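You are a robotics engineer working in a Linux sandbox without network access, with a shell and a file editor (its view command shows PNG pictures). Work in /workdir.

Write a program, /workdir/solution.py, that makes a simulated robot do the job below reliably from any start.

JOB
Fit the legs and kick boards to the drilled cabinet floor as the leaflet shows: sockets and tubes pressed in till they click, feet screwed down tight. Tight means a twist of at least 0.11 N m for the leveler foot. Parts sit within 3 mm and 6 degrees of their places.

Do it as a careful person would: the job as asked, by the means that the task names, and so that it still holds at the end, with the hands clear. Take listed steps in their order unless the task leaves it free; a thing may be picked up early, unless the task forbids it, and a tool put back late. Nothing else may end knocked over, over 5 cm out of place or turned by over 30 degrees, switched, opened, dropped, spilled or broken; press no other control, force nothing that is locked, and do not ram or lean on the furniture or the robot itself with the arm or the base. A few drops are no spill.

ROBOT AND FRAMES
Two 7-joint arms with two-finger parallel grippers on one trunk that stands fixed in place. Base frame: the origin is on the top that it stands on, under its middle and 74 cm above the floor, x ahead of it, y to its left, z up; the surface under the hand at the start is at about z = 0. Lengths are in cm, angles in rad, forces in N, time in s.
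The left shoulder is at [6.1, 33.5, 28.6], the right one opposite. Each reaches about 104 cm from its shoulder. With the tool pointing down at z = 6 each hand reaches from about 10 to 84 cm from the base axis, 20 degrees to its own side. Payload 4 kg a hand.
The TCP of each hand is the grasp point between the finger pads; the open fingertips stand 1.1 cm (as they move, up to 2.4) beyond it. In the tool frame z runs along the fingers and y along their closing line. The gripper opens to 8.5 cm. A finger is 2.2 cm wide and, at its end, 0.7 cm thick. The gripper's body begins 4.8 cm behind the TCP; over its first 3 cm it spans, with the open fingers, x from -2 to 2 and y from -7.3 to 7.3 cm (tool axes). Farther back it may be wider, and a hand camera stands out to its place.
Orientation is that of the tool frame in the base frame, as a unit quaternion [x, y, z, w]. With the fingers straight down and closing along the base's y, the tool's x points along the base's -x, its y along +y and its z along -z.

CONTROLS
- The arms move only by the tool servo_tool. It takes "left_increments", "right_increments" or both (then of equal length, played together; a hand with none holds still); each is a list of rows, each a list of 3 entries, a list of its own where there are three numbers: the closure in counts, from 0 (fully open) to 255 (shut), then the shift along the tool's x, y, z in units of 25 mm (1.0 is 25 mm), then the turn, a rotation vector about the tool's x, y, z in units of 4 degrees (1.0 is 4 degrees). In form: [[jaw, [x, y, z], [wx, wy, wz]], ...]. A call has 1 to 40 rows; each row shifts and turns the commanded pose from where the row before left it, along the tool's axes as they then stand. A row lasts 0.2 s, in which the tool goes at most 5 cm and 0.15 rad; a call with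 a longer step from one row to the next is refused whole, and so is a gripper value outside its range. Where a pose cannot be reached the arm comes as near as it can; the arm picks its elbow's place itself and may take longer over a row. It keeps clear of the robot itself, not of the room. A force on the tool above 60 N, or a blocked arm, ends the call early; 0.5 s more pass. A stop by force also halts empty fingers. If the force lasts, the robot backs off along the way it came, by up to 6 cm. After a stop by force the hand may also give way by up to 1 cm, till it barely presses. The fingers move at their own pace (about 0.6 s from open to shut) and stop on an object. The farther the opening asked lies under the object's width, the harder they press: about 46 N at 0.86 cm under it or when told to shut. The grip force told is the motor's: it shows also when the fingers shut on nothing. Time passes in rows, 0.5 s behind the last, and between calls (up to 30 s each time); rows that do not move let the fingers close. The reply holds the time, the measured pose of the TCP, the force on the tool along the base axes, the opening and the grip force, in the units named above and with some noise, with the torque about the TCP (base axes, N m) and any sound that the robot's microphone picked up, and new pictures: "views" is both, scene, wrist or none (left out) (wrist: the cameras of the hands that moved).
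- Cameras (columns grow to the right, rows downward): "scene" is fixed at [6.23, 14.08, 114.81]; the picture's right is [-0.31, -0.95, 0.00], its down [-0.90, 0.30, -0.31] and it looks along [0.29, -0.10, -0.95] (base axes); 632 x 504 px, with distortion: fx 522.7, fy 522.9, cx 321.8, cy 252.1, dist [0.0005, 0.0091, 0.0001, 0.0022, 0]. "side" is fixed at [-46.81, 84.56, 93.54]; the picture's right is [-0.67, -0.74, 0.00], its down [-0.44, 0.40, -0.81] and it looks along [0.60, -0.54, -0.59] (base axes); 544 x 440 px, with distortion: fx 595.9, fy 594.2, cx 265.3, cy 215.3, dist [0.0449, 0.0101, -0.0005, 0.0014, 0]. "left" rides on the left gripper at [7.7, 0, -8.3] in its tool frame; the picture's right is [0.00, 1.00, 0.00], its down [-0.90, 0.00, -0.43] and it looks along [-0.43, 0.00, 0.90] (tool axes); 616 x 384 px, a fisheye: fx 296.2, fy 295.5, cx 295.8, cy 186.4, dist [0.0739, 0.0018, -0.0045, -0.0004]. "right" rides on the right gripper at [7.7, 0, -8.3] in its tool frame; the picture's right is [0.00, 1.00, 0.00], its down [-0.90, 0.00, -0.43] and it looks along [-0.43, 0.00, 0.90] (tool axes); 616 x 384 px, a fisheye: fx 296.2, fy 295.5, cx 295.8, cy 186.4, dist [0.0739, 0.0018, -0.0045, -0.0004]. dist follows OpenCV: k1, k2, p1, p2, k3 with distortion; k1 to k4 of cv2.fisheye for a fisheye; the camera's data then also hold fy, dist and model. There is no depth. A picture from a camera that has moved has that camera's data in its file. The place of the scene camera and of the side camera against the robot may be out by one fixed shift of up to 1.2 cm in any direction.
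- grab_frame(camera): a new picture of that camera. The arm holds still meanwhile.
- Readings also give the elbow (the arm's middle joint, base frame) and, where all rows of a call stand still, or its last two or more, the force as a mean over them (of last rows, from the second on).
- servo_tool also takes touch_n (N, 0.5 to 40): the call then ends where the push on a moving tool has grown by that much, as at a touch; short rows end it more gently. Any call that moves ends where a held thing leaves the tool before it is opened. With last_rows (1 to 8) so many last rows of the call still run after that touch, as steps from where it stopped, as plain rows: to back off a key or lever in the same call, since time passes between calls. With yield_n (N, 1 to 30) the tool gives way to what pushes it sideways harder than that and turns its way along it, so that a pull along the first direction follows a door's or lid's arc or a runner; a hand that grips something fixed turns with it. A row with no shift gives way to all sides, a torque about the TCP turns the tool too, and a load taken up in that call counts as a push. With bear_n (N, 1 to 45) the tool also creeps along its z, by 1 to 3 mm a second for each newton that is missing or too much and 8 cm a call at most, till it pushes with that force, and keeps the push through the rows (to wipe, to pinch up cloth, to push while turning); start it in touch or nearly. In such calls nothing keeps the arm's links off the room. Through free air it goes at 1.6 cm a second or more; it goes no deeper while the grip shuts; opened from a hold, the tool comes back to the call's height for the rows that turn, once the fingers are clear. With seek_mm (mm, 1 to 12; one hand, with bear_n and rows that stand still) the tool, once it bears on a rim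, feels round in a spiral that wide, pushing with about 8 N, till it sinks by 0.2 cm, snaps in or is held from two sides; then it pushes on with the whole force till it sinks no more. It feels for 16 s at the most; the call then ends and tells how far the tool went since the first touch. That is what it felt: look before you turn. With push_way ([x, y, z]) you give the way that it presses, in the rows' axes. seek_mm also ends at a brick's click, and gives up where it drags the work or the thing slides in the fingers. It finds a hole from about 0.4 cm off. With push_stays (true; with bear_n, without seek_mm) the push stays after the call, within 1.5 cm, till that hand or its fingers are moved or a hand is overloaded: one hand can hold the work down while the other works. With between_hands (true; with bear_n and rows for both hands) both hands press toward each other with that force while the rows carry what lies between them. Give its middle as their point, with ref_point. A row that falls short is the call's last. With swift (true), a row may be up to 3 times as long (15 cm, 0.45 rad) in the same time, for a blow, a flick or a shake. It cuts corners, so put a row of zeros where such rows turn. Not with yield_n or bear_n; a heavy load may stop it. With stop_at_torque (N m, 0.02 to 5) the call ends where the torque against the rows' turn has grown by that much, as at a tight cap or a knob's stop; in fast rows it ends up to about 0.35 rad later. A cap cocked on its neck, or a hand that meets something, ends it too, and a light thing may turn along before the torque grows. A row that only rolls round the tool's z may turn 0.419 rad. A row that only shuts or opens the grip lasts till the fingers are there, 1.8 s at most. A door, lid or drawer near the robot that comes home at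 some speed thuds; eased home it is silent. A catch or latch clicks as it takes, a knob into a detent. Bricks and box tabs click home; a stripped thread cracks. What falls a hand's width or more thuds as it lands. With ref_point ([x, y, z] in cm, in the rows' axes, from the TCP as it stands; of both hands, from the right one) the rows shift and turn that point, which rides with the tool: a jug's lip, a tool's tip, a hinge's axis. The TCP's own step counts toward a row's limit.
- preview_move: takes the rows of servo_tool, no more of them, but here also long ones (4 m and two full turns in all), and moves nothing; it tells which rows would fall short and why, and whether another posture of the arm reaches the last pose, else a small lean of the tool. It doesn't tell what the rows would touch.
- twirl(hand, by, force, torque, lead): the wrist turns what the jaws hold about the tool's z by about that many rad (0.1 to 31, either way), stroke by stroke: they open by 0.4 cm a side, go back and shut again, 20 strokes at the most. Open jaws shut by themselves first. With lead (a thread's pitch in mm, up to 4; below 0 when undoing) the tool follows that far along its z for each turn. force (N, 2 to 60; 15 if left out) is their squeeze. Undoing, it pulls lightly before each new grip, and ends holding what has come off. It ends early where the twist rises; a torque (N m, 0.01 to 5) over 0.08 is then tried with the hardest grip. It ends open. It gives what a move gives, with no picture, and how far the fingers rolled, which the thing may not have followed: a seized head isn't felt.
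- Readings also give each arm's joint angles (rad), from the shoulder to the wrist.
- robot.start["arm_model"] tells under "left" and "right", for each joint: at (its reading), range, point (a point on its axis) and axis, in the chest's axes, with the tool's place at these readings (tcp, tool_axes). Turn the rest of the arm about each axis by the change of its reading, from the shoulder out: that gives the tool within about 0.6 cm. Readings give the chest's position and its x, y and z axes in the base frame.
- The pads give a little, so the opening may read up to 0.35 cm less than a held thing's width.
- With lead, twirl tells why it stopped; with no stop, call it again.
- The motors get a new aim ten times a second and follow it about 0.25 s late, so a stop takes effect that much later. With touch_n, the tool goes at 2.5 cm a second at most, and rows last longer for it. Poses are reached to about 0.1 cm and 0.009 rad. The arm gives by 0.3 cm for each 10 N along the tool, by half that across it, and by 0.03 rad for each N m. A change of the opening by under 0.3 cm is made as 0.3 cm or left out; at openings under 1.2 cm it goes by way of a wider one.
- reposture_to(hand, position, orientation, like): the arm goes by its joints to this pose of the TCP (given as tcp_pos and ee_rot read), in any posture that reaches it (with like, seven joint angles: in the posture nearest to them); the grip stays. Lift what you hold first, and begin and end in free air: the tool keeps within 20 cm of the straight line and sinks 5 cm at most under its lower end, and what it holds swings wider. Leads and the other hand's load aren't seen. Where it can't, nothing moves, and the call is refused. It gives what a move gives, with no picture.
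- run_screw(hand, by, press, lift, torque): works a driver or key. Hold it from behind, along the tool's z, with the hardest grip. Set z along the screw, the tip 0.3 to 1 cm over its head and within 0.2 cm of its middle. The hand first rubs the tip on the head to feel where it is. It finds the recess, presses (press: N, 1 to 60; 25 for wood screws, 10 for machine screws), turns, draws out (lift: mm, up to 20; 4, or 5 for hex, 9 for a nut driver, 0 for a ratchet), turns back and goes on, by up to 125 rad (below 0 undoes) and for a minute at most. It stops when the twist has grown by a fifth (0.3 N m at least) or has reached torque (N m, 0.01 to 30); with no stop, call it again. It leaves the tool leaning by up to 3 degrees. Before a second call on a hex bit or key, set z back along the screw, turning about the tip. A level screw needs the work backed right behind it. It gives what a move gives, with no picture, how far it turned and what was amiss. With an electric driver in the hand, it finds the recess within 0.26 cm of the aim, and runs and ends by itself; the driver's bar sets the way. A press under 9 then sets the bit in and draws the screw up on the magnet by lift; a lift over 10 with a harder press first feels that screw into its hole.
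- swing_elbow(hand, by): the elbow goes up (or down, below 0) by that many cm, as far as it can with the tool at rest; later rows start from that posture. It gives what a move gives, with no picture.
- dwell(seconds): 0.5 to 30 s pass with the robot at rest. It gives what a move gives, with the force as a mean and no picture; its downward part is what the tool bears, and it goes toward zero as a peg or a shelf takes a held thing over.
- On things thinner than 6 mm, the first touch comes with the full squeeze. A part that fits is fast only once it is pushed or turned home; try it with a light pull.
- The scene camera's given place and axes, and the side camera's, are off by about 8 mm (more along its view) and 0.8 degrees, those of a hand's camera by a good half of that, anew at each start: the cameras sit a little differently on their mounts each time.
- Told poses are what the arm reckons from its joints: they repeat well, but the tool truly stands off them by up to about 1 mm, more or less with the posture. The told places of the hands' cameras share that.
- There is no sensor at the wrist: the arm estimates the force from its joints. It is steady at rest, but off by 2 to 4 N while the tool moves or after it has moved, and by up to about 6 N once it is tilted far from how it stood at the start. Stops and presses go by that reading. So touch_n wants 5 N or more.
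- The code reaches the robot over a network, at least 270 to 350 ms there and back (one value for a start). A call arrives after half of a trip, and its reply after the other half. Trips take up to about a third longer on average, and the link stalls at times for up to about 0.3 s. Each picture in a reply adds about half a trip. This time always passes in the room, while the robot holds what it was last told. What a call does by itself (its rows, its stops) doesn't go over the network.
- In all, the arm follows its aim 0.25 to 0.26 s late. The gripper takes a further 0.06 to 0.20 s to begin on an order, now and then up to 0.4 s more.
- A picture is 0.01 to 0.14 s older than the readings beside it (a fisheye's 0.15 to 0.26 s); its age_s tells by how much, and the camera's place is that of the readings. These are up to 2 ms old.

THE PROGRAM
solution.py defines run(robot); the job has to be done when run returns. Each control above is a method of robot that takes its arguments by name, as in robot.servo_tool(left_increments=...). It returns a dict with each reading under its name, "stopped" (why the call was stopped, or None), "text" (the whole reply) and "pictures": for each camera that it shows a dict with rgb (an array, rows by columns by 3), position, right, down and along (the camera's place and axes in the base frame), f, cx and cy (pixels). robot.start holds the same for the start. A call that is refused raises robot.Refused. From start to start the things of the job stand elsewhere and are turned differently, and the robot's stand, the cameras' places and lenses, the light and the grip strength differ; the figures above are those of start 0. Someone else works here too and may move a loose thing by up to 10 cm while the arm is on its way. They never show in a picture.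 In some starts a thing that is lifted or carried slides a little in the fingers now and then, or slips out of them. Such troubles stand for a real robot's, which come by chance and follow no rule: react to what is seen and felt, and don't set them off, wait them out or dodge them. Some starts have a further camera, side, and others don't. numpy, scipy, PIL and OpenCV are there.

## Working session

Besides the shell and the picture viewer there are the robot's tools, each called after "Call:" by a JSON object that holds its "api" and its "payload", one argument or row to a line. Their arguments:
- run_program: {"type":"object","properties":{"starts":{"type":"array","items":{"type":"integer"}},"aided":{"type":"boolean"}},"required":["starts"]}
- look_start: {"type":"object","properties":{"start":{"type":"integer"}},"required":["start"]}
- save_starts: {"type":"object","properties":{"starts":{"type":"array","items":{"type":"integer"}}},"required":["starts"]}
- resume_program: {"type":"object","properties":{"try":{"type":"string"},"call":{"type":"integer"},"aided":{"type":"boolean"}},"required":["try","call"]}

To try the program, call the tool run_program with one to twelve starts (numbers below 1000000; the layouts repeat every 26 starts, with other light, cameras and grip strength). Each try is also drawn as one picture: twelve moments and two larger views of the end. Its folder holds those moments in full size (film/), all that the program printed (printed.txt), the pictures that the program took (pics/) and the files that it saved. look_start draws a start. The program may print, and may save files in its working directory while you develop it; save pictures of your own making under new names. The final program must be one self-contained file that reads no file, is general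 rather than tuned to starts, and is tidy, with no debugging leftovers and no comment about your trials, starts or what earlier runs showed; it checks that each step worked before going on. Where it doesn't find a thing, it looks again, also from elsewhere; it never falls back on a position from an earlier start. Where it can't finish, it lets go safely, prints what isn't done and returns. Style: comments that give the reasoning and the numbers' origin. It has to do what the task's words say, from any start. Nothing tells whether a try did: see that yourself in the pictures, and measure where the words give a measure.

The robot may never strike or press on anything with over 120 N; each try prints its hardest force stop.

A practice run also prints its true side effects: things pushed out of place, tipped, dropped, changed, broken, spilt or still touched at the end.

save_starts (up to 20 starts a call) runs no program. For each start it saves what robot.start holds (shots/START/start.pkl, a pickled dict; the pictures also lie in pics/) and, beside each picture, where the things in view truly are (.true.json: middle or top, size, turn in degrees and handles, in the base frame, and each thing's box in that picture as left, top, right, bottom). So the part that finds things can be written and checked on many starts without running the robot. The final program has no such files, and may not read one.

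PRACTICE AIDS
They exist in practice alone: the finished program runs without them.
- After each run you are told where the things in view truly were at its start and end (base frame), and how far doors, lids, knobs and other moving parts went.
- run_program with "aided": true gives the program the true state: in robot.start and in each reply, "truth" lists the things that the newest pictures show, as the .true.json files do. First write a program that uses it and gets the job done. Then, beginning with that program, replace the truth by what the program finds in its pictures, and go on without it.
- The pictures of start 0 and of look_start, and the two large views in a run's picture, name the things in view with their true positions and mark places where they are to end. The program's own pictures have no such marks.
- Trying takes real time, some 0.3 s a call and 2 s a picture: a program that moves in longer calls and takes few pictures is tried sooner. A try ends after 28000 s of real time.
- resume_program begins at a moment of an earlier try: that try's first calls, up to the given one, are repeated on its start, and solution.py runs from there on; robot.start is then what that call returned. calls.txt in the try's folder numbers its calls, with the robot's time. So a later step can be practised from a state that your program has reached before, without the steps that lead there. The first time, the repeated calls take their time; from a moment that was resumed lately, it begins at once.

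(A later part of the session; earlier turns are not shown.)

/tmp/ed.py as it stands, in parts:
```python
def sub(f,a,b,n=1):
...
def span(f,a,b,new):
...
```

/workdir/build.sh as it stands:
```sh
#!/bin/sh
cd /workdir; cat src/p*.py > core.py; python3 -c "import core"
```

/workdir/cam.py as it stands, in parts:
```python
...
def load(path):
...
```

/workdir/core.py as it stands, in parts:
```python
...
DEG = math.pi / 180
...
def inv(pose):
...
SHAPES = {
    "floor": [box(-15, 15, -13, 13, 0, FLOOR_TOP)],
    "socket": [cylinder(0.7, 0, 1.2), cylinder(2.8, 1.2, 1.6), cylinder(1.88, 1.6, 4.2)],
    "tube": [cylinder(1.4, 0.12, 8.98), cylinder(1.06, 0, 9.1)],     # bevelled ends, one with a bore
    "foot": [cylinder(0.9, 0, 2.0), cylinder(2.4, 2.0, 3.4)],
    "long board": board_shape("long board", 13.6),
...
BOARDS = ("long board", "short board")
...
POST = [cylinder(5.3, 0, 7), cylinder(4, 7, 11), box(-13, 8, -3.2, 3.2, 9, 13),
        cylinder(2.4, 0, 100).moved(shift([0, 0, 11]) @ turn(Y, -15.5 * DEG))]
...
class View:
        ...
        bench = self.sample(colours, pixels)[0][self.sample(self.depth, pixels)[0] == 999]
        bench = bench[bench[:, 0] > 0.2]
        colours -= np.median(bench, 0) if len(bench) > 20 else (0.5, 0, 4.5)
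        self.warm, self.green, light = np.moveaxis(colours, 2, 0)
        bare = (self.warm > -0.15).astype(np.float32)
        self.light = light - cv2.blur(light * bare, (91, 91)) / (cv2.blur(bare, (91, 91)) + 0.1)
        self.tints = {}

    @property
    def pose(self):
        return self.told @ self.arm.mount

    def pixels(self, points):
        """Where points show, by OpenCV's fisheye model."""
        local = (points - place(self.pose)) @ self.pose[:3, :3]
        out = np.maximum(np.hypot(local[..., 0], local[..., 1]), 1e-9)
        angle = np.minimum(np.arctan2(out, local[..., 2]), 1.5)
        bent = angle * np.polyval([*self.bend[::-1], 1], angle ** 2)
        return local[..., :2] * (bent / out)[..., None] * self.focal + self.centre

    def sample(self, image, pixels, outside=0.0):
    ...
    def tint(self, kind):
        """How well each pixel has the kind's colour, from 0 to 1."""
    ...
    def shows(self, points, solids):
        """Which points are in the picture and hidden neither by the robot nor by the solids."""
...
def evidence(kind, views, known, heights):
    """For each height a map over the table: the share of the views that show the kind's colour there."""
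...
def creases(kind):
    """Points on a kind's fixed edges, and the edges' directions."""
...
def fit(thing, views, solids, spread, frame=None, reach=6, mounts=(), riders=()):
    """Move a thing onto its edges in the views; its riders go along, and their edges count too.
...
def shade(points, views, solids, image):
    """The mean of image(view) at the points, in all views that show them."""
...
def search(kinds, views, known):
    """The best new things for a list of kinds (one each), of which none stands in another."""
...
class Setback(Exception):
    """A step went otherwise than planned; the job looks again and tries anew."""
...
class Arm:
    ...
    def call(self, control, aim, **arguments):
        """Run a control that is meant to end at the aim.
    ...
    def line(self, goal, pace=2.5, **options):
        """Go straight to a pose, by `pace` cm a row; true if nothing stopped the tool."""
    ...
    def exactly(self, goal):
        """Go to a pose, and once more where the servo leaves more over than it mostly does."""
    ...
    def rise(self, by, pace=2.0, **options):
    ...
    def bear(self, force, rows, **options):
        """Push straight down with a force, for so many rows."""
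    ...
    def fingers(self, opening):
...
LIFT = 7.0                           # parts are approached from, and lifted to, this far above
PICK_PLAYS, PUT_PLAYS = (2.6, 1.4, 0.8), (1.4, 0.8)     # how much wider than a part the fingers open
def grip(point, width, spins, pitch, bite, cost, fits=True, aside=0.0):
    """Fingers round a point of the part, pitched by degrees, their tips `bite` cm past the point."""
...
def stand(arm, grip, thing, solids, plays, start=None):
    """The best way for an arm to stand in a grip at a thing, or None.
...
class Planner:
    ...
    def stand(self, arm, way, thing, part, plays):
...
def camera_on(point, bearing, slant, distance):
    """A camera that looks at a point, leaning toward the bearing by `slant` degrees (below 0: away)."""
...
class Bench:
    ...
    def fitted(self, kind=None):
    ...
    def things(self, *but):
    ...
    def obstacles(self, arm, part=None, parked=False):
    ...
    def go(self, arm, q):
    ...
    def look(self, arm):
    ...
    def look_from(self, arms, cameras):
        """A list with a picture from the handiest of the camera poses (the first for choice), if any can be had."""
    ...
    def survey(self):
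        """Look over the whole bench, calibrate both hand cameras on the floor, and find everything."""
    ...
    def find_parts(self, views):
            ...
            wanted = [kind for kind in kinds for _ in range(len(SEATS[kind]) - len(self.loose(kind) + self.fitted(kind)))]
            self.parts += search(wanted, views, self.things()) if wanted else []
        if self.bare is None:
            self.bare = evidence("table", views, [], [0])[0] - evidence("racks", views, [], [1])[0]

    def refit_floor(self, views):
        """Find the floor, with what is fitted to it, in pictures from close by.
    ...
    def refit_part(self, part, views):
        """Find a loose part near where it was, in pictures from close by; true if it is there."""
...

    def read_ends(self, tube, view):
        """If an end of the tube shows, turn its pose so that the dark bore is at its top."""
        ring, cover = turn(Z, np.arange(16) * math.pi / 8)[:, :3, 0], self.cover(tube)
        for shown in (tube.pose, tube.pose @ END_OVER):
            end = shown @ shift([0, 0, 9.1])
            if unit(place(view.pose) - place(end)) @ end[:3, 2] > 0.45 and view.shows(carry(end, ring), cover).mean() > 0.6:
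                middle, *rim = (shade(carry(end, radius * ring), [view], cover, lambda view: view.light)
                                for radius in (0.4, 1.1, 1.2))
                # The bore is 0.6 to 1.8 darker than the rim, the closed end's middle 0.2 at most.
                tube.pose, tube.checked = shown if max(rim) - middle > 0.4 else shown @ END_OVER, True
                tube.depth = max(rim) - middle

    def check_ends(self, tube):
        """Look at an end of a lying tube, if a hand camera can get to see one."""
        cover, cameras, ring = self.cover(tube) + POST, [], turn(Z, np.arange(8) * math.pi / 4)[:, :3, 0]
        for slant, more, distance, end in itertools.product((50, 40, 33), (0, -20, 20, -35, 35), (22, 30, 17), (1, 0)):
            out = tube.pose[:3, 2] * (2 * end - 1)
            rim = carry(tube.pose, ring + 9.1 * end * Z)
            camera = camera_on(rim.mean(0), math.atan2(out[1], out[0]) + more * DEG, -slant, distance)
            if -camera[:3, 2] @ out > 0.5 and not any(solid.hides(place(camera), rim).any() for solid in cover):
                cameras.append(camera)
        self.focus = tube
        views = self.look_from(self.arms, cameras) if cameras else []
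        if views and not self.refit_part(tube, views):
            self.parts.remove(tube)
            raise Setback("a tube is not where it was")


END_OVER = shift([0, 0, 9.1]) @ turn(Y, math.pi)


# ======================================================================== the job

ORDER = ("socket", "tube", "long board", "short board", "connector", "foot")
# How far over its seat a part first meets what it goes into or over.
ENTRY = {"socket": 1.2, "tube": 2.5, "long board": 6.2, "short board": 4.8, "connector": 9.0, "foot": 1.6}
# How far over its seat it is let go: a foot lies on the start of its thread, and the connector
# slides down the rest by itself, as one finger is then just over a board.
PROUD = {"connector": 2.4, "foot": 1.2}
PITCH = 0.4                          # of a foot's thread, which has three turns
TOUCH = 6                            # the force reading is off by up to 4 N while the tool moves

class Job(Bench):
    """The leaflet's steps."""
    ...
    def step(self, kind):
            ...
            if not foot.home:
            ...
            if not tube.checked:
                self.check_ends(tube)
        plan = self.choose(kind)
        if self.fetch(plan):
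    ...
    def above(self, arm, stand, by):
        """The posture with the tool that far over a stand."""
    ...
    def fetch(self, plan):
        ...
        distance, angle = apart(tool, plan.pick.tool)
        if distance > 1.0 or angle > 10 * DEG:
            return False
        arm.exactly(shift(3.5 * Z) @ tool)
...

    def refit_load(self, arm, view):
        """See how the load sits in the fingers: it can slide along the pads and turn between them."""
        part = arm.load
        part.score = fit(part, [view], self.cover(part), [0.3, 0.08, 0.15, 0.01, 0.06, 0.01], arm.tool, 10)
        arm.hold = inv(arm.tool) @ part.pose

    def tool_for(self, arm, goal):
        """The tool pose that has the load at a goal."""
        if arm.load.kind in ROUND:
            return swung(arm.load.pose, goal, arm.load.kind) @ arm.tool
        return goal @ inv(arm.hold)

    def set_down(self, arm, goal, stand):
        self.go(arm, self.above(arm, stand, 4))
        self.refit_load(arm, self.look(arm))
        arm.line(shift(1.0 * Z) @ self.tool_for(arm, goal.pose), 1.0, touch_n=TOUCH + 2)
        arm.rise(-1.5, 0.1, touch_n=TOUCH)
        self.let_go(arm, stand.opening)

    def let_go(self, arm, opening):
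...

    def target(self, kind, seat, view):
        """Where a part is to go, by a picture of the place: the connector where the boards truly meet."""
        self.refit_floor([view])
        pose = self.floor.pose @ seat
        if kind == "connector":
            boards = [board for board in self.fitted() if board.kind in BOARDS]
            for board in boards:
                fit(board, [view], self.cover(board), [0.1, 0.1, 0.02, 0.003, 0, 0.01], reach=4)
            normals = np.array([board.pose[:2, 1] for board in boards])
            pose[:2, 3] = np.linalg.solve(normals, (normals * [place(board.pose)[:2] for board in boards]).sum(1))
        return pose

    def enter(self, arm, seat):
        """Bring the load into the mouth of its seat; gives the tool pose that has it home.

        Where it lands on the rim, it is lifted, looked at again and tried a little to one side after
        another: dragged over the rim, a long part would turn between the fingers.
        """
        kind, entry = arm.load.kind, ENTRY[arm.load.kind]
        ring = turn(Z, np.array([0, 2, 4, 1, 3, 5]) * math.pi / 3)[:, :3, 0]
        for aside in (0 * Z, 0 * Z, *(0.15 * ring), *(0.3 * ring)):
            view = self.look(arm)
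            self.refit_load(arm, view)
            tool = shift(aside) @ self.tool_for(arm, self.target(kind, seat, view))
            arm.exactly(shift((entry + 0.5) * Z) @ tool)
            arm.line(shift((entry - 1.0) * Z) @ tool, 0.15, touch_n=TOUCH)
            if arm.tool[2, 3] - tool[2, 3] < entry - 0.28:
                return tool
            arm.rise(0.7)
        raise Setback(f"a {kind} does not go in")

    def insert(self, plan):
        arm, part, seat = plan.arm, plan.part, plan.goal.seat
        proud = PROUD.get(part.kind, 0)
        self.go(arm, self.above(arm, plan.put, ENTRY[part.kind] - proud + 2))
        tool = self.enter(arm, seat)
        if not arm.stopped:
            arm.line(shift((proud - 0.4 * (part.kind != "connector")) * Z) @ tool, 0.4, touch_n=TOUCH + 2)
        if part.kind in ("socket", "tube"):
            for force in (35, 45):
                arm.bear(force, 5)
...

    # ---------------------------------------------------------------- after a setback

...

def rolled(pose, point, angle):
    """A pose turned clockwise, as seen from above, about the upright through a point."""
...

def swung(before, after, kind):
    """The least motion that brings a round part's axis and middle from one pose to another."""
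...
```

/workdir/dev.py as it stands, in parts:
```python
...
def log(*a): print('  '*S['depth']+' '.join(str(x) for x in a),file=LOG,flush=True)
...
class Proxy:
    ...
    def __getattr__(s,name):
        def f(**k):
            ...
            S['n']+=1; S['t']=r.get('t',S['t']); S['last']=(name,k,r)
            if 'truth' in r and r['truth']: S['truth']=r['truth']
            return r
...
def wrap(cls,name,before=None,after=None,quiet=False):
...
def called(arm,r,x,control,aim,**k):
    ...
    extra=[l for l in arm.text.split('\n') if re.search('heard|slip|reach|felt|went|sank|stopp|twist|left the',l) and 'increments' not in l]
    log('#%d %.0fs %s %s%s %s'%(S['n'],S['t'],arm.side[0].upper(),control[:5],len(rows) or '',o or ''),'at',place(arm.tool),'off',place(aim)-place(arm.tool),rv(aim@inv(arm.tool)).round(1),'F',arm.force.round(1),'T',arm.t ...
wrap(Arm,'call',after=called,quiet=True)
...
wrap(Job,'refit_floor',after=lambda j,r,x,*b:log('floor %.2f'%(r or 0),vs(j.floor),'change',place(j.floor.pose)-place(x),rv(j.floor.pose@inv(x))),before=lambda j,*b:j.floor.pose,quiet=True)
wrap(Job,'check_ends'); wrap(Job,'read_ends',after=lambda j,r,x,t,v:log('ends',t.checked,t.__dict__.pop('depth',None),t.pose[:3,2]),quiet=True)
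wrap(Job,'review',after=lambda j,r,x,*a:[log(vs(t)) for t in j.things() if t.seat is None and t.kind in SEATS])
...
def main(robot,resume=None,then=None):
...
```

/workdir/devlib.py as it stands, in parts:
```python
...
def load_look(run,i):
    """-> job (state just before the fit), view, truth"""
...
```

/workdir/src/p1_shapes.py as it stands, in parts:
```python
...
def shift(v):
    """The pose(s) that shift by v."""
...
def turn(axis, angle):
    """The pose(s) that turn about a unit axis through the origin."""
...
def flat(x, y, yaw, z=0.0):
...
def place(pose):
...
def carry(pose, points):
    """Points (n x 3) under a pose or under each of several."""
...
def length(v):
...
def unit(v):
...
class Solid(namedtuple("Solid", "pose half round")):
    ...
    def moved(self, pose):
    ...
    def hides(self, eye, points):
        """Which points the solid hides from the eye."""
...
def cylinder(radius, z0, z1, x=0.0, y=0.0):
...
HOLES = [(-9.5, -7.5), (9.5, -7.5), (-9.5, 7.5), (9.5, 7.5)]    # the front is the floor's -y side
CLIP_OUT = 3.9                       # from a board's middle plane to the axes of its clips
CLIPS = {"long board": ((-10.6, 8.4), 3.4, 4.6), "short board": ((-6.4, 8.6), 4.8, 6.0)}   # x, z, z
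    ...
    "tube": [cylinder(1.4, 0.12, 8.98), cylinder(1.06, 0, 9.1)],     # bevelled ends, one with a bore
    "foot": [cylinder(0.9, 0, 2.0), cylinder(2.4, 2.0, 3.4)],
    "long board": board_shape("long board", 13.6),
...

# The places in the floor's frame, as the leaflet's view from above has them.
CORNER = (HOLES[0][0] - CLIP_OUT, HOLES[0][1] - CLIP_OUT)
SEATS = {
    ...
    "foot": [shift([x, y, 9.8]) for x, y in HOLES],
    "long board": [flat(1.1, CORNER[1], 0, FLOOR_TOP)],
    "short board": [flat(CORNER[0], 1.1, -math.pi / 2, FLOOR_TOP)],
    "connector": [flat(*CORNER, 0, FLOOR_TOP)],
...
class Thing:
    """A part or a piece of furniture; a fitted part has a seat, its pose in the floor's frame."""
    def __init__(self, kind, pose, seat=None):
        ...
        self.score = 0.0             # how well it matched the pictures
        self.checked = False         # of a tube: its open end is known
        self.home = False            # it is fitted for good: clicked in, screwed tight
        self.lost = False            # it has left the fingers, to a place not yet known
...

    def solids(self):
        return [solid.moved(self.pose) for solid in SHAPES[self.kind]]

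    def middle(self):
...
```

View /workdir/v/a.png

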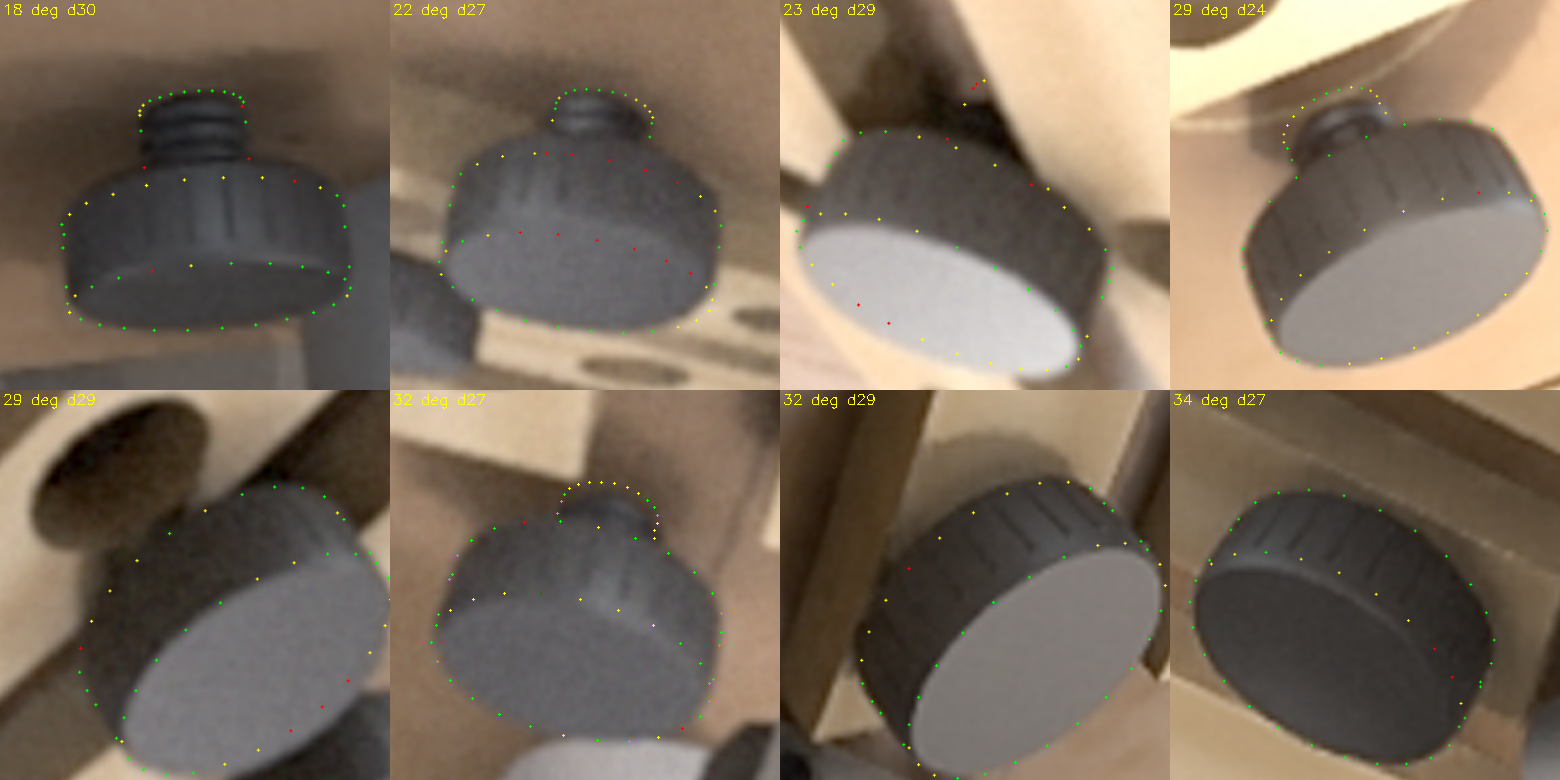

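```bash
cd /workdir && cat > /tmp/c12.py <<'E'
import sys; sys.path.insert(0,'/workdir')
from devlib import *
cases=[]
for run in sorted(glob.glob('runs/012_*'))+['runs/013_start7']:
    n=len(glob.glob(run+'/look*.pkl'))
    for i in range(8 if '012' in run else 0,n):
        job,v,T=load_look(run[5:],i)
        for p in job.parts:
            d=place(v.pose)-p.middle()
            if p.kind!='foot' or length(d)>27 or p.seat is not None or unit(d)[2]<.6: continue
            U=[u for u in T if u['name']=='leveler foot' and length(p.middle()-u['centre'])<1]
            if not U or U[0]['tilt']>0 or v.shows(carry(p.pose@shift([0,0,3.4]),2.3*turn(Z,np.arange(12)*.52)[:,:3,0]),job.cover(p)).mean()<.8: continue
            v.tints={}; v.warm=v.green=v.light=None
            cases.append((v,job.cover(p),np.array(U[0]['centre']),p is v.arm.load))
print(len(cases),sum(c[3] for c in cases))
M={'2.4':[cylinder(2.4,1.6,3.4)],'2.35':[cylinder(2.35,1.6,3.4)],'2.3':[cylinder(2.3,1.6,3.4)],'2.37 3.33':[cylinder(2.37,1.67,3.33)],'2.35 3.35':[cylinder(2.35,1.65,3.35)],
 'bev':[cylinder(2.4,1.72,3.28),cylinder(2.28,1.6,3.4)],'bev2':[cylinder(2.4,1.6,3.25),cylinder(2.25,3.25,3.4)],'old':[cylinder(2.4,2,3.4)]}
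for name,m in M.items():
    SHAPES['foot']=[cylinder(0.9,0,1.6)]+m; creases.cache_clear()
    R=[]
    for v,cover,c,_ in cases:
        p=Thing('foot',shift(c-[0,0,1.7]))
        s=fit(p,[v],cover,[.3,.3,.1,0,0,0],reach=6); dz=p.middle()[2]-c[2]
        s2=fit(p,[v],cover,[.3,.3,.1,.06,.06,0],reach=6)
        u=unit((place(v.pose)-c)*[1,1,0])
        R.append((s,dz,s2,math.acos(min(1,p.pose[2,2]))/DEG,p.pose[:3,2]@u/DEG,(p.middle()-c)@u))
    print(name,np.mean(R,0),np.std(R,0)[-2:])
E
python3 /tmp/c12.py
```

```text
24 1
2.4 [ 0.54 -0.01  0.57  1.69 -0.85  0.02] [1.81 0.13]
2.35 [ 0.62 -0.01  0.66  1.64 -1.27 -0.  ] [0.97 0.12]
2.3 [ 0.66 -0.01  0.67  0.99 -0.62 -0.01] [0.62 0.11]
2.37 3.33 [ 0.64 -0.04  0.71  2.12 -1.99 -0.04] [0.79 0.1 ]
2.35 3.35 [ 0.66 -0.04  0.7   1.76 -1.55 -0.03] [0.78 0.11]
bev [ 0.67 -0.03  0.68  1.08 -0.48 -0.05] [1.19 0.1 ]
bev2 [ 0.62  0.    0.62  0.84  0.25 -0.02] [0.92 0.09]
old [ 0.61 -0.04  0.68  2.56 -2.44  0.06] [1.38 0.1 ]
```

```bash
cd /workdir && ls /tmp/ed.py /tmp/p1.py 2>&1; cat dev/ed.py; grep -rh "twirl" runs/00[1-7]*/printed.txt runs/00[1-7]*/calls.txt 2>/dev/null | head -5 | cut -c1-400; grep -rh -A25 "twist at the wrist" runs/00[1-7]*/printed.txt | head -30 | cut -c1-300
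```

```text
/tmp/ed.py
/tmp/p1.py
def sub(f,a,b,n=1):
    f='/workdir/src/'+f if '/' not in f else f
    import glob
    f=glob.glob(f+'*')[0]
    s=open(f).read(); assert s.count(a)>=1,(f,a); open(f,'w').write(s.replace(a,b) if n==0 else s.replace(a,b,n))
def span(f,a,b,new):
    import glob
    f=glob.glob('/workdir/src/'+f+'*')[0]
    s=open(f).read(); i=s.index(a); j=s.index(b,i) if b else len(s); open(f,'w').write(s[:i]+new+s[j:])
twirl t=178.3 p=[33.35, -7.39, 14.26] F=[0.2, 0.4, -0.3] T=[-0.16, -0.06, 0.07] w=6.91 g=0.1 stop=None ['fingers rolled: 6.301', 'strokes: 5']
twirl t=233.2 p=[33.28, -7.58, 14.25] F=[1.4, 0.9, -0.4] T=[-0.16, 0.26, 0.09] w=7.04 g=0.0 stop=None ['fingers rolled: 6.301', 'strokes: 6']
twirl t=295.3 p=[33.22, -7.74, 14.03] F=[0.5, 0.2, -1.5] T=[-0.18, 0.06, 0.11] w=7.0 g=0.0 stop=the twist at the wrist rose to the torque asked for ['fingers rolled: 5.812', 'strokes: 7', 'stopped: the twist at the wrist rose to the torque asked for']
86 178.3 s twirl
88 233.2 s twirl
twirl t=295.3 p=[33.22, -7.74, 14.03] F=[0.5, 0.2, -1.5] T=[-0.18, 0.06, 0.11] w=7.0 g=0.0 stop=the twist at the wrist rose to the torque asked for ['fingers rolled: 5.812', 'strokes: 7', 'stopped: the twist at the wrist rose to the torque asked for']
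   TRUE leveler foot [33.1, -7.7, 11.5] yaw -107.0 tilt 0 [9.9, 13.2]
```

```bash
cd /workdir
python3 - <<'E'
import sys; sys.path.insert(0,'/tmp')
from ed import *
sub('p1','[cylinder(0.9, 0, 2.0), cylinder(2.4, 2.0, 3.4)],','[cylinder(0.9, 0, 1.6), cylinder(2.3, 1.6, 3.4)],       # the ribs of its pad stand out to 2.4')
sub('p1','CLIP_OUT = 3.9  ','CLIP_OUT = 3.95 ')
sub('p1','''# The places in the floor's frame, as the leaflet's view from above has them.
''','''# The places in the floor's frame, as the leaflet's view from above has them. The connector's core
# clears the boards' ends by only 0.05 cm, so they are set 0.12 cm off it, within the play of their clips.
''')
sub('p1','flat(1.1, CORNER[1]','flat(1.1 + 0.12, CORNER[1]')
sub('p1','flat(CORNER[0], 1.1,','flat(CORNER[0], 1.1 + 0.12,')
sub('p1','''        self.checked = False         # of a tube: its open end is known
''','''        self.bore = 0.0              # of a tube: the evidence that its open end is its top
''')
sub('p1','''    def solids(self):
        return [solid.moved(self.pose) for solid in SHAPES[self.kind]]
''','''    @property
    def checked(self):
        """Whether it is known which end is which."""
        return self.kind != "tube" or self.bore >= 0.2

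    def solids(self):
        return [solid.moved(self.pose) for solid in SHAPES[self.kind]]
''')
span('p6','    def read_ends(','END_OVER =','''    def read_ends(self, tube, view):
        """Add what a picture tells of which end of a tube is open; its pose has that end at the top.

        Seen at a slant, a bore darkens by 0.16 or more from its far lip toward the eye, whatever the
        light; the closed end by 0.04 at most.
        """
        ring, cover = turn(Z, np.arange(12) * math.pi / 6)[:, :3, 0], self.cover(tube)
        for sign, shown in ((1, tube.pose), (-1, tube.pose @ END_OVER)):
            eye = carry(inv(shown), [place(view.pose)])[0] - 9.1 * Z
            end = shown @ flat(0, 0, math.atan2(eye[1], eye[0]), 9.1)
            if (unit(eye)[2] > 0.45 and view.shows(carry(end, 1.1 * ring), cover).mean() > 0.9
                    and shade(carry(end, 0.9 * ring), [view], [], lambda view: view.tint("table")) < 0.05):
                light = [shade(carry(end, [(x, y, 0) for y in (-0.3, 0, 0.3)]), [view], [], lambda view: view.light)
                         for x in (0.6, 0.3, 0, -0.3, -0.6, -0.8, -1.0)]
                tube.bore += sign * np.clip(max(light[3:]) - min(light[:3]) - 0.12, -0.12, 0.4)
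        if tube.bore < 0:
            tube.pose, tube.bore = tube.pose @ END_OVER, -tube.bore

    def check_ends(self, tube):
        """Look at the ends of a lying tube, as far as a hand camera gets to see them, till they are known."""
        self.focus, ring = tube, turn(Z, np.arange(8) * math.pi / 4)[:, :3, 0]
        for ends, turns in (((1, 0), (0, -20, 20, -35, 35)), ((1,), (20, -20, 0, 35, -35)), ((0,), (-20, 20, 0, -35, 35))):
            if tube.checked:
                return
            cover, cameras = self.cover(tube) + POST, []
            for slant, more, distance, end in itertools.product((50, 40, 33), turns, (22, 30, 17), ends):
                out = tube.pose[:3, 2] * (2 * end - 1)
                rim = carry(tube.pose, 1.2 * ring + 9.1 * end * Z)
                camera = camera_on(rim.mean(0), math.atan2(out[1], out[0]) + more * DEG, -slant, distance)
                if -camera[:3, 2] @ out > 0.5 and not any(solid.hides(place(camera), rim).any() for solid in cover):
                    cameras.append(camera)
            views = self.look_from(self.arms, cameras) if cameras else []
            if views and not self.refit_part(tube, views):
                self.parts.remove(tube)
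                raise Setback("a tube is not where it was")


''')
E
grep -n "checked" src/*.py
```

```text
src/p1_shapes.py:214:    def checked(self):
src/p4_motion.py:199:        them; the shortest chain is checked leg by leg until one is free.
src/p4_motion.py:228:        checked = set()
src/p4_motion.py:237:                if (a, b) not in checked:
src/p4_motion.py:242:                    checked.add((a, b))
src/p5_plan.py:140:        for tilt in (0,) if kind != "tube" else (0, 90) if part.checked else (90,):
src/p6_bench.py:219:            if tube.checked:
src/p7_job.py:50:            tube.checked |= abs(tube.pose[2, 2]) > 0.5       # a standing one shows its top when it is fetched
src/p7_job.py:51:            if not tube.checked:
src/p7_job.py:90:        plan = planner.direct([part for part in parts if part.checked or kind != "tube"], seats)
```

```bash
cd /workdir && python3 - <<'E'
import sys; sys.path.insert(0,'/tmp')
from ed import *
sub('p6','''                tube.bore += sign * np.clip(max(light[3:]) - min(light[:3]) - 0.12, -0.12, 0.4)
        if tube.bore < 0:
            tube.pose, tube.bore = tube.pose @ END_OVER, -tube.bore
''','''                tube.bore += sign * (22 / length(eye)) ** 2 * np.clip(max(light[3:]) - min(light[:3]) - 0.12, -0.12, 0.4)
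        if tube.bore < 0:
            tube.pose = tube.pose @ END_OVER
        tube.bore = min(abs(tube.bore), 0.4)         # a picture from the hand that holds it can overrule all
''')
sub('p6','''        """Look at the ends of a lying tube,''','''        """Look at the ends of a tube,''')
sub('p6','''            self.parts += search(wanted, views, self.things()) if wanted else []
''','''            found = search(wanted, views, self.things()) if wanted else []
            self.parts += found
            for part, view in itertools.product(found, views):
                if part.kind == "tube" and unit(place(view.pose) - part.middle()) @ part.pose[:3, 2] > 0.7:
                    self.read_ends(part, view)
''')
sub('p7','''            tube.checked |= abs(tube.pose[2, 2]) > 0.5       # a standing one shows its top when it is fetched
            if not tube.checked:
                self.check_ends(tube)
''','''            self.check_ends(tube)
''')
sub('p7','if part.checked or kind != "tube"]','if part.checked]')
sub('p6','''        self.focus, ring = tube, turn(Z, np.arange(8) * math.pi / 4)[:, :3, 0]
''','''        ring = turn(Z, np.arange(8) * math.pi / 4)[:, :3, 0]
''')
sub('p6','''            cover, cameras = self.cover(tube) + POST, []
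''','''            self.focus, cover, cameras = tube, self.cover(tube) + POST, []
''')
sub('p7','''        if distance > 1.0 or angle > 10 * DEG:
''','''        if distance > 1.0 or angle > 10 * DEG or not (part.checked or plan.goal.seat is None):
''')
span('p7','    def refit_load(','    def tool_for(','''    def refit_load(self, arm, view):
        """See how the load sits in the fingers: nearly as it was taken, unless it has clearly slid or turned.

        Left free, the fit trades depth and pitch against each other by 0.2 cm and 3 degrees.
        """
        part, cover, found = arm.load, self.cover(arm.load), []
        for slide, pitch, reach, doubt in ((0.05, 0.012, 8, 0), (0.5, 0.1, 12, 0.12), (1.0, 0.3, 30, 0.15)):
            part.pose = arm.tool @ arm.hold
            score = fit(part, [view], cover, [0.1 + slide, 0.08, slide, 0.01, pitch, 0.01], arm.tool, reach)
            found.append((score - doubt, part.pose))
        part.score, part.pose = max(found, key=lambda find: find[0])
        checked = part.checked
        if part.kind == "tube":
            self.read_ends(part, view)
        arm.hold = inv(arm.tool) @ part.pose
        if checked and not part.checked:
            raise Setback("a tube seems to be the wrong way round")

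''')
span('p7','    def target(','    # ---------------------------------------------------------------- after a setback','''    def target(self, kind, seat, view):
        """Where a part is to go, by a picture of the place: the connector where the boards truly meet."""
        self.refit_floor([view])
        pose = self.floor.pose @ seat
        if kind == "connector":
            boards = [board for board in self.fitted() if board.kind in BOARDS]
            for board in boards:
                fit(board, [view], self.cover(board), [0.1, 0.1, 0.02, 0.003, 0, 0.01], reach=4)
            normals = np.array([board.pose[:2, 1] for board in boards])
            pose[:2, 3] = np.linalg.solve(normals, (normals * [place(board.pose)[:2] for board in boards]).sum(1))
            for board in boards:     # a channel has 0.1 cm of play each way, of which a board's end may take some
                along = carry(inv(board.pose), [place(pose)])[0, 0]
                gap = abs(along) - SHAPES[board.kind][0].half[0] - 0.9
                pose[:3, 3] += board.pose[:3, 0] * np.sign(along) * max(0.1 - gap, 0) / 2
        return pose

    def probe(self, arm, tool, start, end):
        """Feel downward from `start` over a tool pose to `end` over it; gives how far over it the tool stops."""
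        arm.exactly(shift(start * Z) @ tool)
        arm.line(shift(end * Z) @ tool, 0.15, touch_n=TOUCH)
        return arm.tool[2, 3] - tool[2, 3]

    def enter(self, arm, seat):
        """Bring the load into the mouth of its seat; gives the tool pose that has it home.

        Where it lands on the rim, it is lifted, looked at again and tried a little to one side after
        another: dragged over the rim, a long part would turn between the fingers.
        """
        kind, entry = arm.load.kind, ENTRY[arm.load.kind]
        ring, limit = turn(Z, np.array([0, 2, 4, 1, 3, 5]) * math.pi / 3)[:, :3, 0], entry - 0.4
        for i, aside in enumerate((0 * Z, 0 * Z, *(0.13 * ring), *(0.27 * ring))):
            view = self.look(arm)
            self.refit_load(arm, view)
            tool = shift(aside) @ self.tool_for(arm, self.target(kind, seat, view))
            if kind == "foot" and i == 0:
                # Its stem sinks only 0.3 cm, so the rim's height is felt first, off to the side of a
                # finger, where the touch cannot tilt the foot.
                limit = self.probe(arm, tool @ shift(1.2 * Y), entry + 0.5, entry - 0.5) - 0.15
                arm.rise(0.7)
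            if self.probe(arm, tool, entry + 0.5, entry - 1.0) < limit:
                return tool
            arm.rise(0.7)
        raise Setback(f"a {kind} does not go in")

    def insert(self, plan):
        arm, part, seat = plan.arm, plan.part, plan.goal.seat
        proud = PROUD.get(part.kind, 0)
        self.go(arm, self.above(arm, plan.put, ENTRY[part.kind] - proud + 2))
        tool = self.enter(arm, seat)
        if not arm.stopped:
            arm.line(shift((proud - 0.4 * (part.kind != "connector")) * Z) @ tool, 0.4, touch_n=TOUCH + 2)
        if part.kind in ("socket", "tube"):
            for force in (35, 45):
                arm.bear(force, 5)
                if "snap" in arm.text:
                    break
            else:
                raise Setback(f"a {part.kind} does not click")
        elif arm.tool[2, 3] - tool[2, 3] > proud + 0.3:
            arm.bear(12, 8)
        part.seat, part.home = seat, part.kind != "foot"
        part.pose = shift(proud * (part.kind == "foot") * Z) @ self.floor.pose @ seat
        self.let_go(arm, plan.put.opening)
        self.refit_floor([self.look(arm)])

    # ---------------------------------------------------------------- screwing

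    def screw(self, foot):
        stands = [(stand(arm, ROLLING, foot, self.obstacles(arm, foot, parked=True), PICK_PLAYS[1:]), arm) for arm in self.arms]
        found, arm = min((pair for pair in stands if pair[0]), key=lambda pair: pair[0].cost)
        arm.fingers(found.opening)
        self.go(arm, self.above(arm, found, 4))
        before = foot.pose
        self.refit_floor([self.look(arm)])
        tool = shift(place(foot.pose) - place(before)) @ found.tool
        self.probe(arm, tool, 2.5, 0)
        arm.call("twirl", arm.tool, hand=arm.side, by=26, torque=TIGHT, lead=10 * PITCH)
        foot.pose = self.floor.pose @ foot.seat
        foot.home = True
        arm.opening = arm.width
        arm.rise(LIFT)
        self.refit_floor([self.look(arm)])

''')
span('p7','def rolled(','def swung(','')
sub('p7','''TOUCH = 6 ''','''TIGHT = 0.22                         # N m: twice what is asked, as the wrist's torque is only estimated
ROLLING = grip([0, 0, 2.7], 4.8, np.arange(0, 360, 15), 0, 0.65, 0)     # the fingertips stay over the boards
TOUCH = 6 ''')
sub('/workdir/dev.py',"if 'truth' in r and r['truth']","if name=='twirl': log('TWIRL',k,[l for l in r['text'].split('\\n') if re.match('fingers|strokes|stopped|heard',l)],[(t['centre'],t['yaw'],t['tilt']) for t in r.get('truth',[]) if t['name']=='leveler foot' and t['centre'][2]>9])\n            if 'truth' in r and r['truth']")
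sub('/workdir/dev.py',"log('ends',t.checked,t.__dict__.pop('depth',None),t.pose[:3,2]),quiet=True)","abs(t.bore-x)>1e-6 and log('ends %.2f -> %.2f'%(x,t.bore),t.middle(),t.pose[:3,2]),before=lambda j,t,v:t.bore,quiet=True)")
sub('/workdir/dev.py',"wrap(Job,'check_ends'); ","")
sub('/workdir/dev.py',"or 'stop_at_torque' in k","or control=='twirl'")
E
./build.sh
cat > solution.py <<'E'
import sys; sys.path.insert(0,'/workdir')
import dev, core, numpy as np
from core import *
def short(job):
    job.survey()
    for kind in ('socket','tube','foot'):
        if kind!='socket':
            used=[p.seat for p in job.fitted('socket')]
            seats0=Job.seats
            job.seats=lambda k,used=used:[s for s in seats0(job,k) if any(length(place(s.seat)[:2]-place(u)[:2])<1 for u in used)]
        while not any(p.home for p in job.fitted(kind)):
            import pickle
            s=job.__dict__.pop('seats',None)
            Job.seats=(lambda j,k,f=Job.seats:f(j,k))
            if s:
                orig=ORIG
                Job.seats=lambda j,k:[t for t in orig(j,k) if any(length(place(t.seat)[:2]-place(p.seat)[:2])<1 for p in j.fitted('socket'))]
            job.step(kind)
    foot=job.fitted('foot')[0]
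    arm=min(job.arms,key=lambda a:length(place(a.tool)-foot.middle()))
    def show():
        v=job.look(arm); dev.log('TRUE',[(t['centre'],t['yaw'],t['tilt']) for t in dev.S['truth'] if (t['name']=='leveler foot' and t['centre'][2]>9) or t['name'].startswith('drilled')])
    show(); arm.rise(-LIFT)
    for tq in (0.1,0.22,0.3,0.45,0.7,1.1):
        arm.call('twirl',arm.tool,hand=arm.side,by=2,torque=tq,lead=4); show()
ORIG=Job.seats
def run(robot): dev.main(robot,then=short)
E
cat > solution.py <<'E'
import sys; sys.path.insert(0,'/workdir')
import dev, core, numpy as np
from core import *
ORIG=Job.seats
Job.seats=lambda j,k:[t for t in ORIG(j,k) if k=='socket' or any(length(place(t.seat)[:2]-place(p.seat)[:2])<1 for p in j.fitted('socket'))]
def short(job):
    job.survey()
    for kind in ('socket','tube','foot'):
        while not any(p.home for p in job.fitted(kind)): job.step(kind)
    foot=job.fitted('foot')[0]
    arm=min(job.arms,key=lambda a:length(place(a.tool)-foot.middle()))
    def show():
        v=job.look(arm); dev.log('TRUE',[(t['centre'],t['yaw'],t['tilt']) for t in dev.S['truth'] if (t['name']=='leveler foot' and t['centre'][2]>9) or t['name'].startswith('drilled')])
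    show(); arm.rise(-LIFT)
    for tq in (0.1,0.22,0.3,0.45,0.7,1.1):
        arm.call('twirl',arm.tool,hand=arm.side,by=2,torque=tq,lead=4); show()
def run(robot): dev.main(robot,then=short)
E
```

```text
(no output)
```

Call:
{"api": "run_program", "payload": {
  "starts": [0,2,9],
  "aided": true
}}

```text
start 0: the program ran to its end; ended at 465 s after 121 calls; force stops 0; side effects: plinth foot0 is still touched; picture: runs/014_start0/film.png
truly, at the start (base frame, cm): drilled cabinet floor middle [26.2, 2.4, 0.9], turned 88.0 degrees; long kick board middle [35.4, 45.5, 4.5], turned -36.0 degrees; short kick board middle [37.5, 30.2, 4.5], turned 180.0 degrees; corner connector middle [36.9, 23.9, 4.5], turned -124.0 degrees; leveler socket middle [25.3, -22.6, 2.2], turned 46.0 degrees; leveler socket middle [35.7, -42.6, 2.1], turned 89.0 degrees; leveler socket middle [41.8, -19.5, 2.3], turned -90.0 degrees; leveler socket middle [50.4, -19.5, 2.3], turned -90.0 degrees; leveler tube middle [5.1, -20.8, 1.4], turned -64.0 degrees; leveler tube middle [45.8, 0.3, 1.4], turned 138.0 degrees; leveler tube middle [45.9, -41.3, 1.4], turned -36.0 degrees; leveler tube middle [53.8, -31.4, 4.6], turned 49.0 degrees; leveler foot middle [55.0, -39.9, 1.7], turned -106.0 degrees; leveler foot middle [45.2, -30.8, 1.7], turned 144.0 degrees; leveler foot middle [8.2, -10.1, 1.7], turned -164.0 degrees; leveler foot middle [24.5, -47.3, 1.7], turned 69.0 degrees
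truly, at the end (base frame, cm): drilled cabinet floor middle [33.3, 3.5, 0.9], turned 40.0 degrees; long kick board middle [35.4, 45.5, 4.5], turned -36.0 degrees; short kick board middle [37.5, 30.2, 4.5], turned 180.0 degrees; corner connector middle [37.2, 24.1, 4.5], turned -116.0 degrees; leveler socket middle [30.8, -8.3, 2.7], turned -22.0 degrees; leveler socket middle [35.7, -42.6, 2.1], turned 89.0 degrees; leveler socket middle [41.8, -19.5, 2.3], turned -90.0 degrees; leveler socket middle [50.4, -19.5, 2.3], turned -90.0 degrees; leveler tube middle [5.1, -20.8, 1.4], turned -64.0 degrees; leveler tube middle [44.4, -11.0, 1.4], turned -133.0 degrees; leveler tube middle [45.9, -41.3, 1.4], turned -36.0 degrees; leveler tube middle [30.8, -8.3, 6.9], turned 58.0 degrees; leveler foot middle [30.8, -8.3, 11.5], turned -141.0 degrees; leveler foot middle [45.2, -30.8, 1.7], turned 144.0 degrees; leveler foot middle [8.2, -10.1, 1.7], turned -164.0 degrees; leveler foot middle [24.5, -47.3, 1.7], turned 69.0 degrees
t 464.2 calls 121 cpu 21

start 2: the program ran to its end; ended at 393 s after 114 calls; force stops 0; side effects: none; picture: runs/014_start2/film.png
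truly, at the start (base frame, cm): drilled cabinet floor middle [37.1, 7.9, 0.9], turned 177.0 degrees; long kick board middle [28.8, 47.8, 4.5], turned 3.0 degrees; short kick board middle [35.8, 29.9, 4.5], turned -10.0 degrees; corner connector middle [15.8, -10.3, 4.5], turned -8.0 degrees; leveler socket middle [18.4, -17.9, 2.1], turned -141.0 degrees; leveler socket middle [13.3, 14.3, 2.1], turned -91.0 degrees; leveler socket middle [41.8, -19.5, 2.3], turned -90.0 degrees; leveler socket middle [47.7, -42.8, 2.1], turned -64.0 degrees; leveler tube middle [36.5, -13.1, 1.4], turned 136.0 degrees; leveler tube middle [26.5, -14.3, 1.4], turned -159.0 degrees; leveler tube middle [33.2, -27.5, 4.6], turned -5.0 degrees; leveler tube middle [22.1, -41.4, 1.4], turned -137.0 degrees; leveler foot middle [18.6, -30.2, 1.7], turned -120.0 degrees; leveler foot middle [41.0, -31.2, 1.7], turned 163.0 degrees; leveler foot middle [52.5, -24.0, 1.7], turned 71.0 degrees; leveler foot middle [39.2, -38.5, 1.8], turned 2.0 degrees
truly, at the end (base frame, cm): drilled cabinet floor middle [35.9, 9.7, 0.9], turned 165.0 degrees; long kick board middle [28.8, 47.8, 4.5], turned 3.0 degrees; short kick board middle [35.8, 29.9, 4.5], turned -10.0 degrees; corner connector middle [15.8, -10.3, 4.5], turned -8.0 degrees; leveler socket middle [47.1, 14.4, 2.7], turned -62.0 degrees; leveler socket middle [13.3, 14.3, 2.1], turned -91.0 degrees; leveler socket middle [41.8, -19.5, 2.3], turned -90.0 degrees; leveler socket middle [47.7, -42.8, 2.1], turned -64.0 degrees; leveler tube middle [36.5, -13.1, 1.4], turned 136.0 degrees; leveler tube middle [26.5, -14.3, 1.4], turned -159.0 degrees; leveler tube middle [47.1, 14.4, 6.9], turned 97.0 degrees; leveler tube middle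 [22.1, -41.4, 1.4], turned -137.0 degrees; leveler foot middle [47.1, 14.4, 11.5], turned -123.0 degrees; leveler foot middle [41.0, -31.2, 1.7], turned 163.0 degrees; leveler foot middle [52.5, -24.0, 1.7], turned 71.0 degrees; leveler foot middle [39.2, -38.5, 1.8], turned 2.0 degrees
t 392.4 calls 114 cpu 21

start 9: the program ran to its end; ended at 445 s after 117 calls; force stops 0; side effects: none; picture: runs/014_start9/film.png
truly, at the start (base frame, cm): drilled cabinet floor middle [32.2, 21.4, 0.9], turned -79.0 degrees; long kick board middle [32.5, 54.7, 4.5], turned 180.0 degrees; short kick board middle [32.5, 45.2, 4.5], turned 180.0 degrees; corner connector middle [8.4, 16.4, 4.5], turned 133.0 degrees; leveler socket middle [19.6, -4.5, 2.3], turned -90.0 degrees; leveler socket middle [5.1, -14.5, 2.1], turned -91.0 degrees; leveler socket middle [36.8, -4.5, 2.3], turned -90.0 degrees; leveler socket middle [45.4, -4.5, 2.3], turned -90.0 degrees; leveler tube middle [28.7, -8.5, 4.6], turned 103.0 degrees; leveler tube middle [49.2, -26.3, 1.4], turned -52.0 degrees; leveler tube middle [35.5, -29.7, 1.4], turned 173.0 degrees; leveler tube middle [45.4, -12.5, 4.6], turned -90.0 degrees; leveler foot middle [12.4, -23.0, 1.7], turned -165.0 degrees; leveler foot middle [8.8, 6.1, 1.7], turned -45.0 degrees; leveler foot middle [29.7, -16.2, 1.7], turned -133.0 degrees; leveler foot middle [24.3, -32.8, 1.7], turned -101.0 degrees
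truly, at the end (base frame, cm): drilled cabinet floor middle [36.9, 25.7, 0.9], turned -124.0 degrees; long kick board middle [32.5, 54.7, 4.5], turned 180.0 degrees; short kick board middle [32.5, 45.2, 4.5], turned 180.0 degrees; corner connector middle [8.4, 16.4, 4.5], turned 133.0 degrees; leveler socket middle [19.6, -4.5, 2.3], turned -90.0 degrees; leveler socket middle [5.1, -14.5, 2.1], turned -91.0 degrees; leveler socket middle [37.9, 13.6, 2.7], turned -34.0 degrees; leveler socket middle [45.4, -4.5, 2.3], turned -90.0 degrees; leveler tube middle [28.7, -8.5, 4.6], turned 103.0 degrees; leveler tube middle [49.2, -26.3, 1.4], turned -52.0 degrees; leveler tube middle [35.5, -29.7, 1.4], turned 173.0 degrees; leveler tube middle [37.9, 13.6, 6.9], turned -138.0 degrees; leveler foot middle [12.4, -23.0, 1.7], turned -165.0 degrees; leveler foot middle [8.8, 6.1, 1.7], turned -45.0 degrees; leveler foot middle [37.9, 13.6, 11.5], turned -163.0 degrees; leveler foot middle [24.3, -32.8, 1.7], turned -101.0 degrees
t 444.7 calls 117 cpu 22
```

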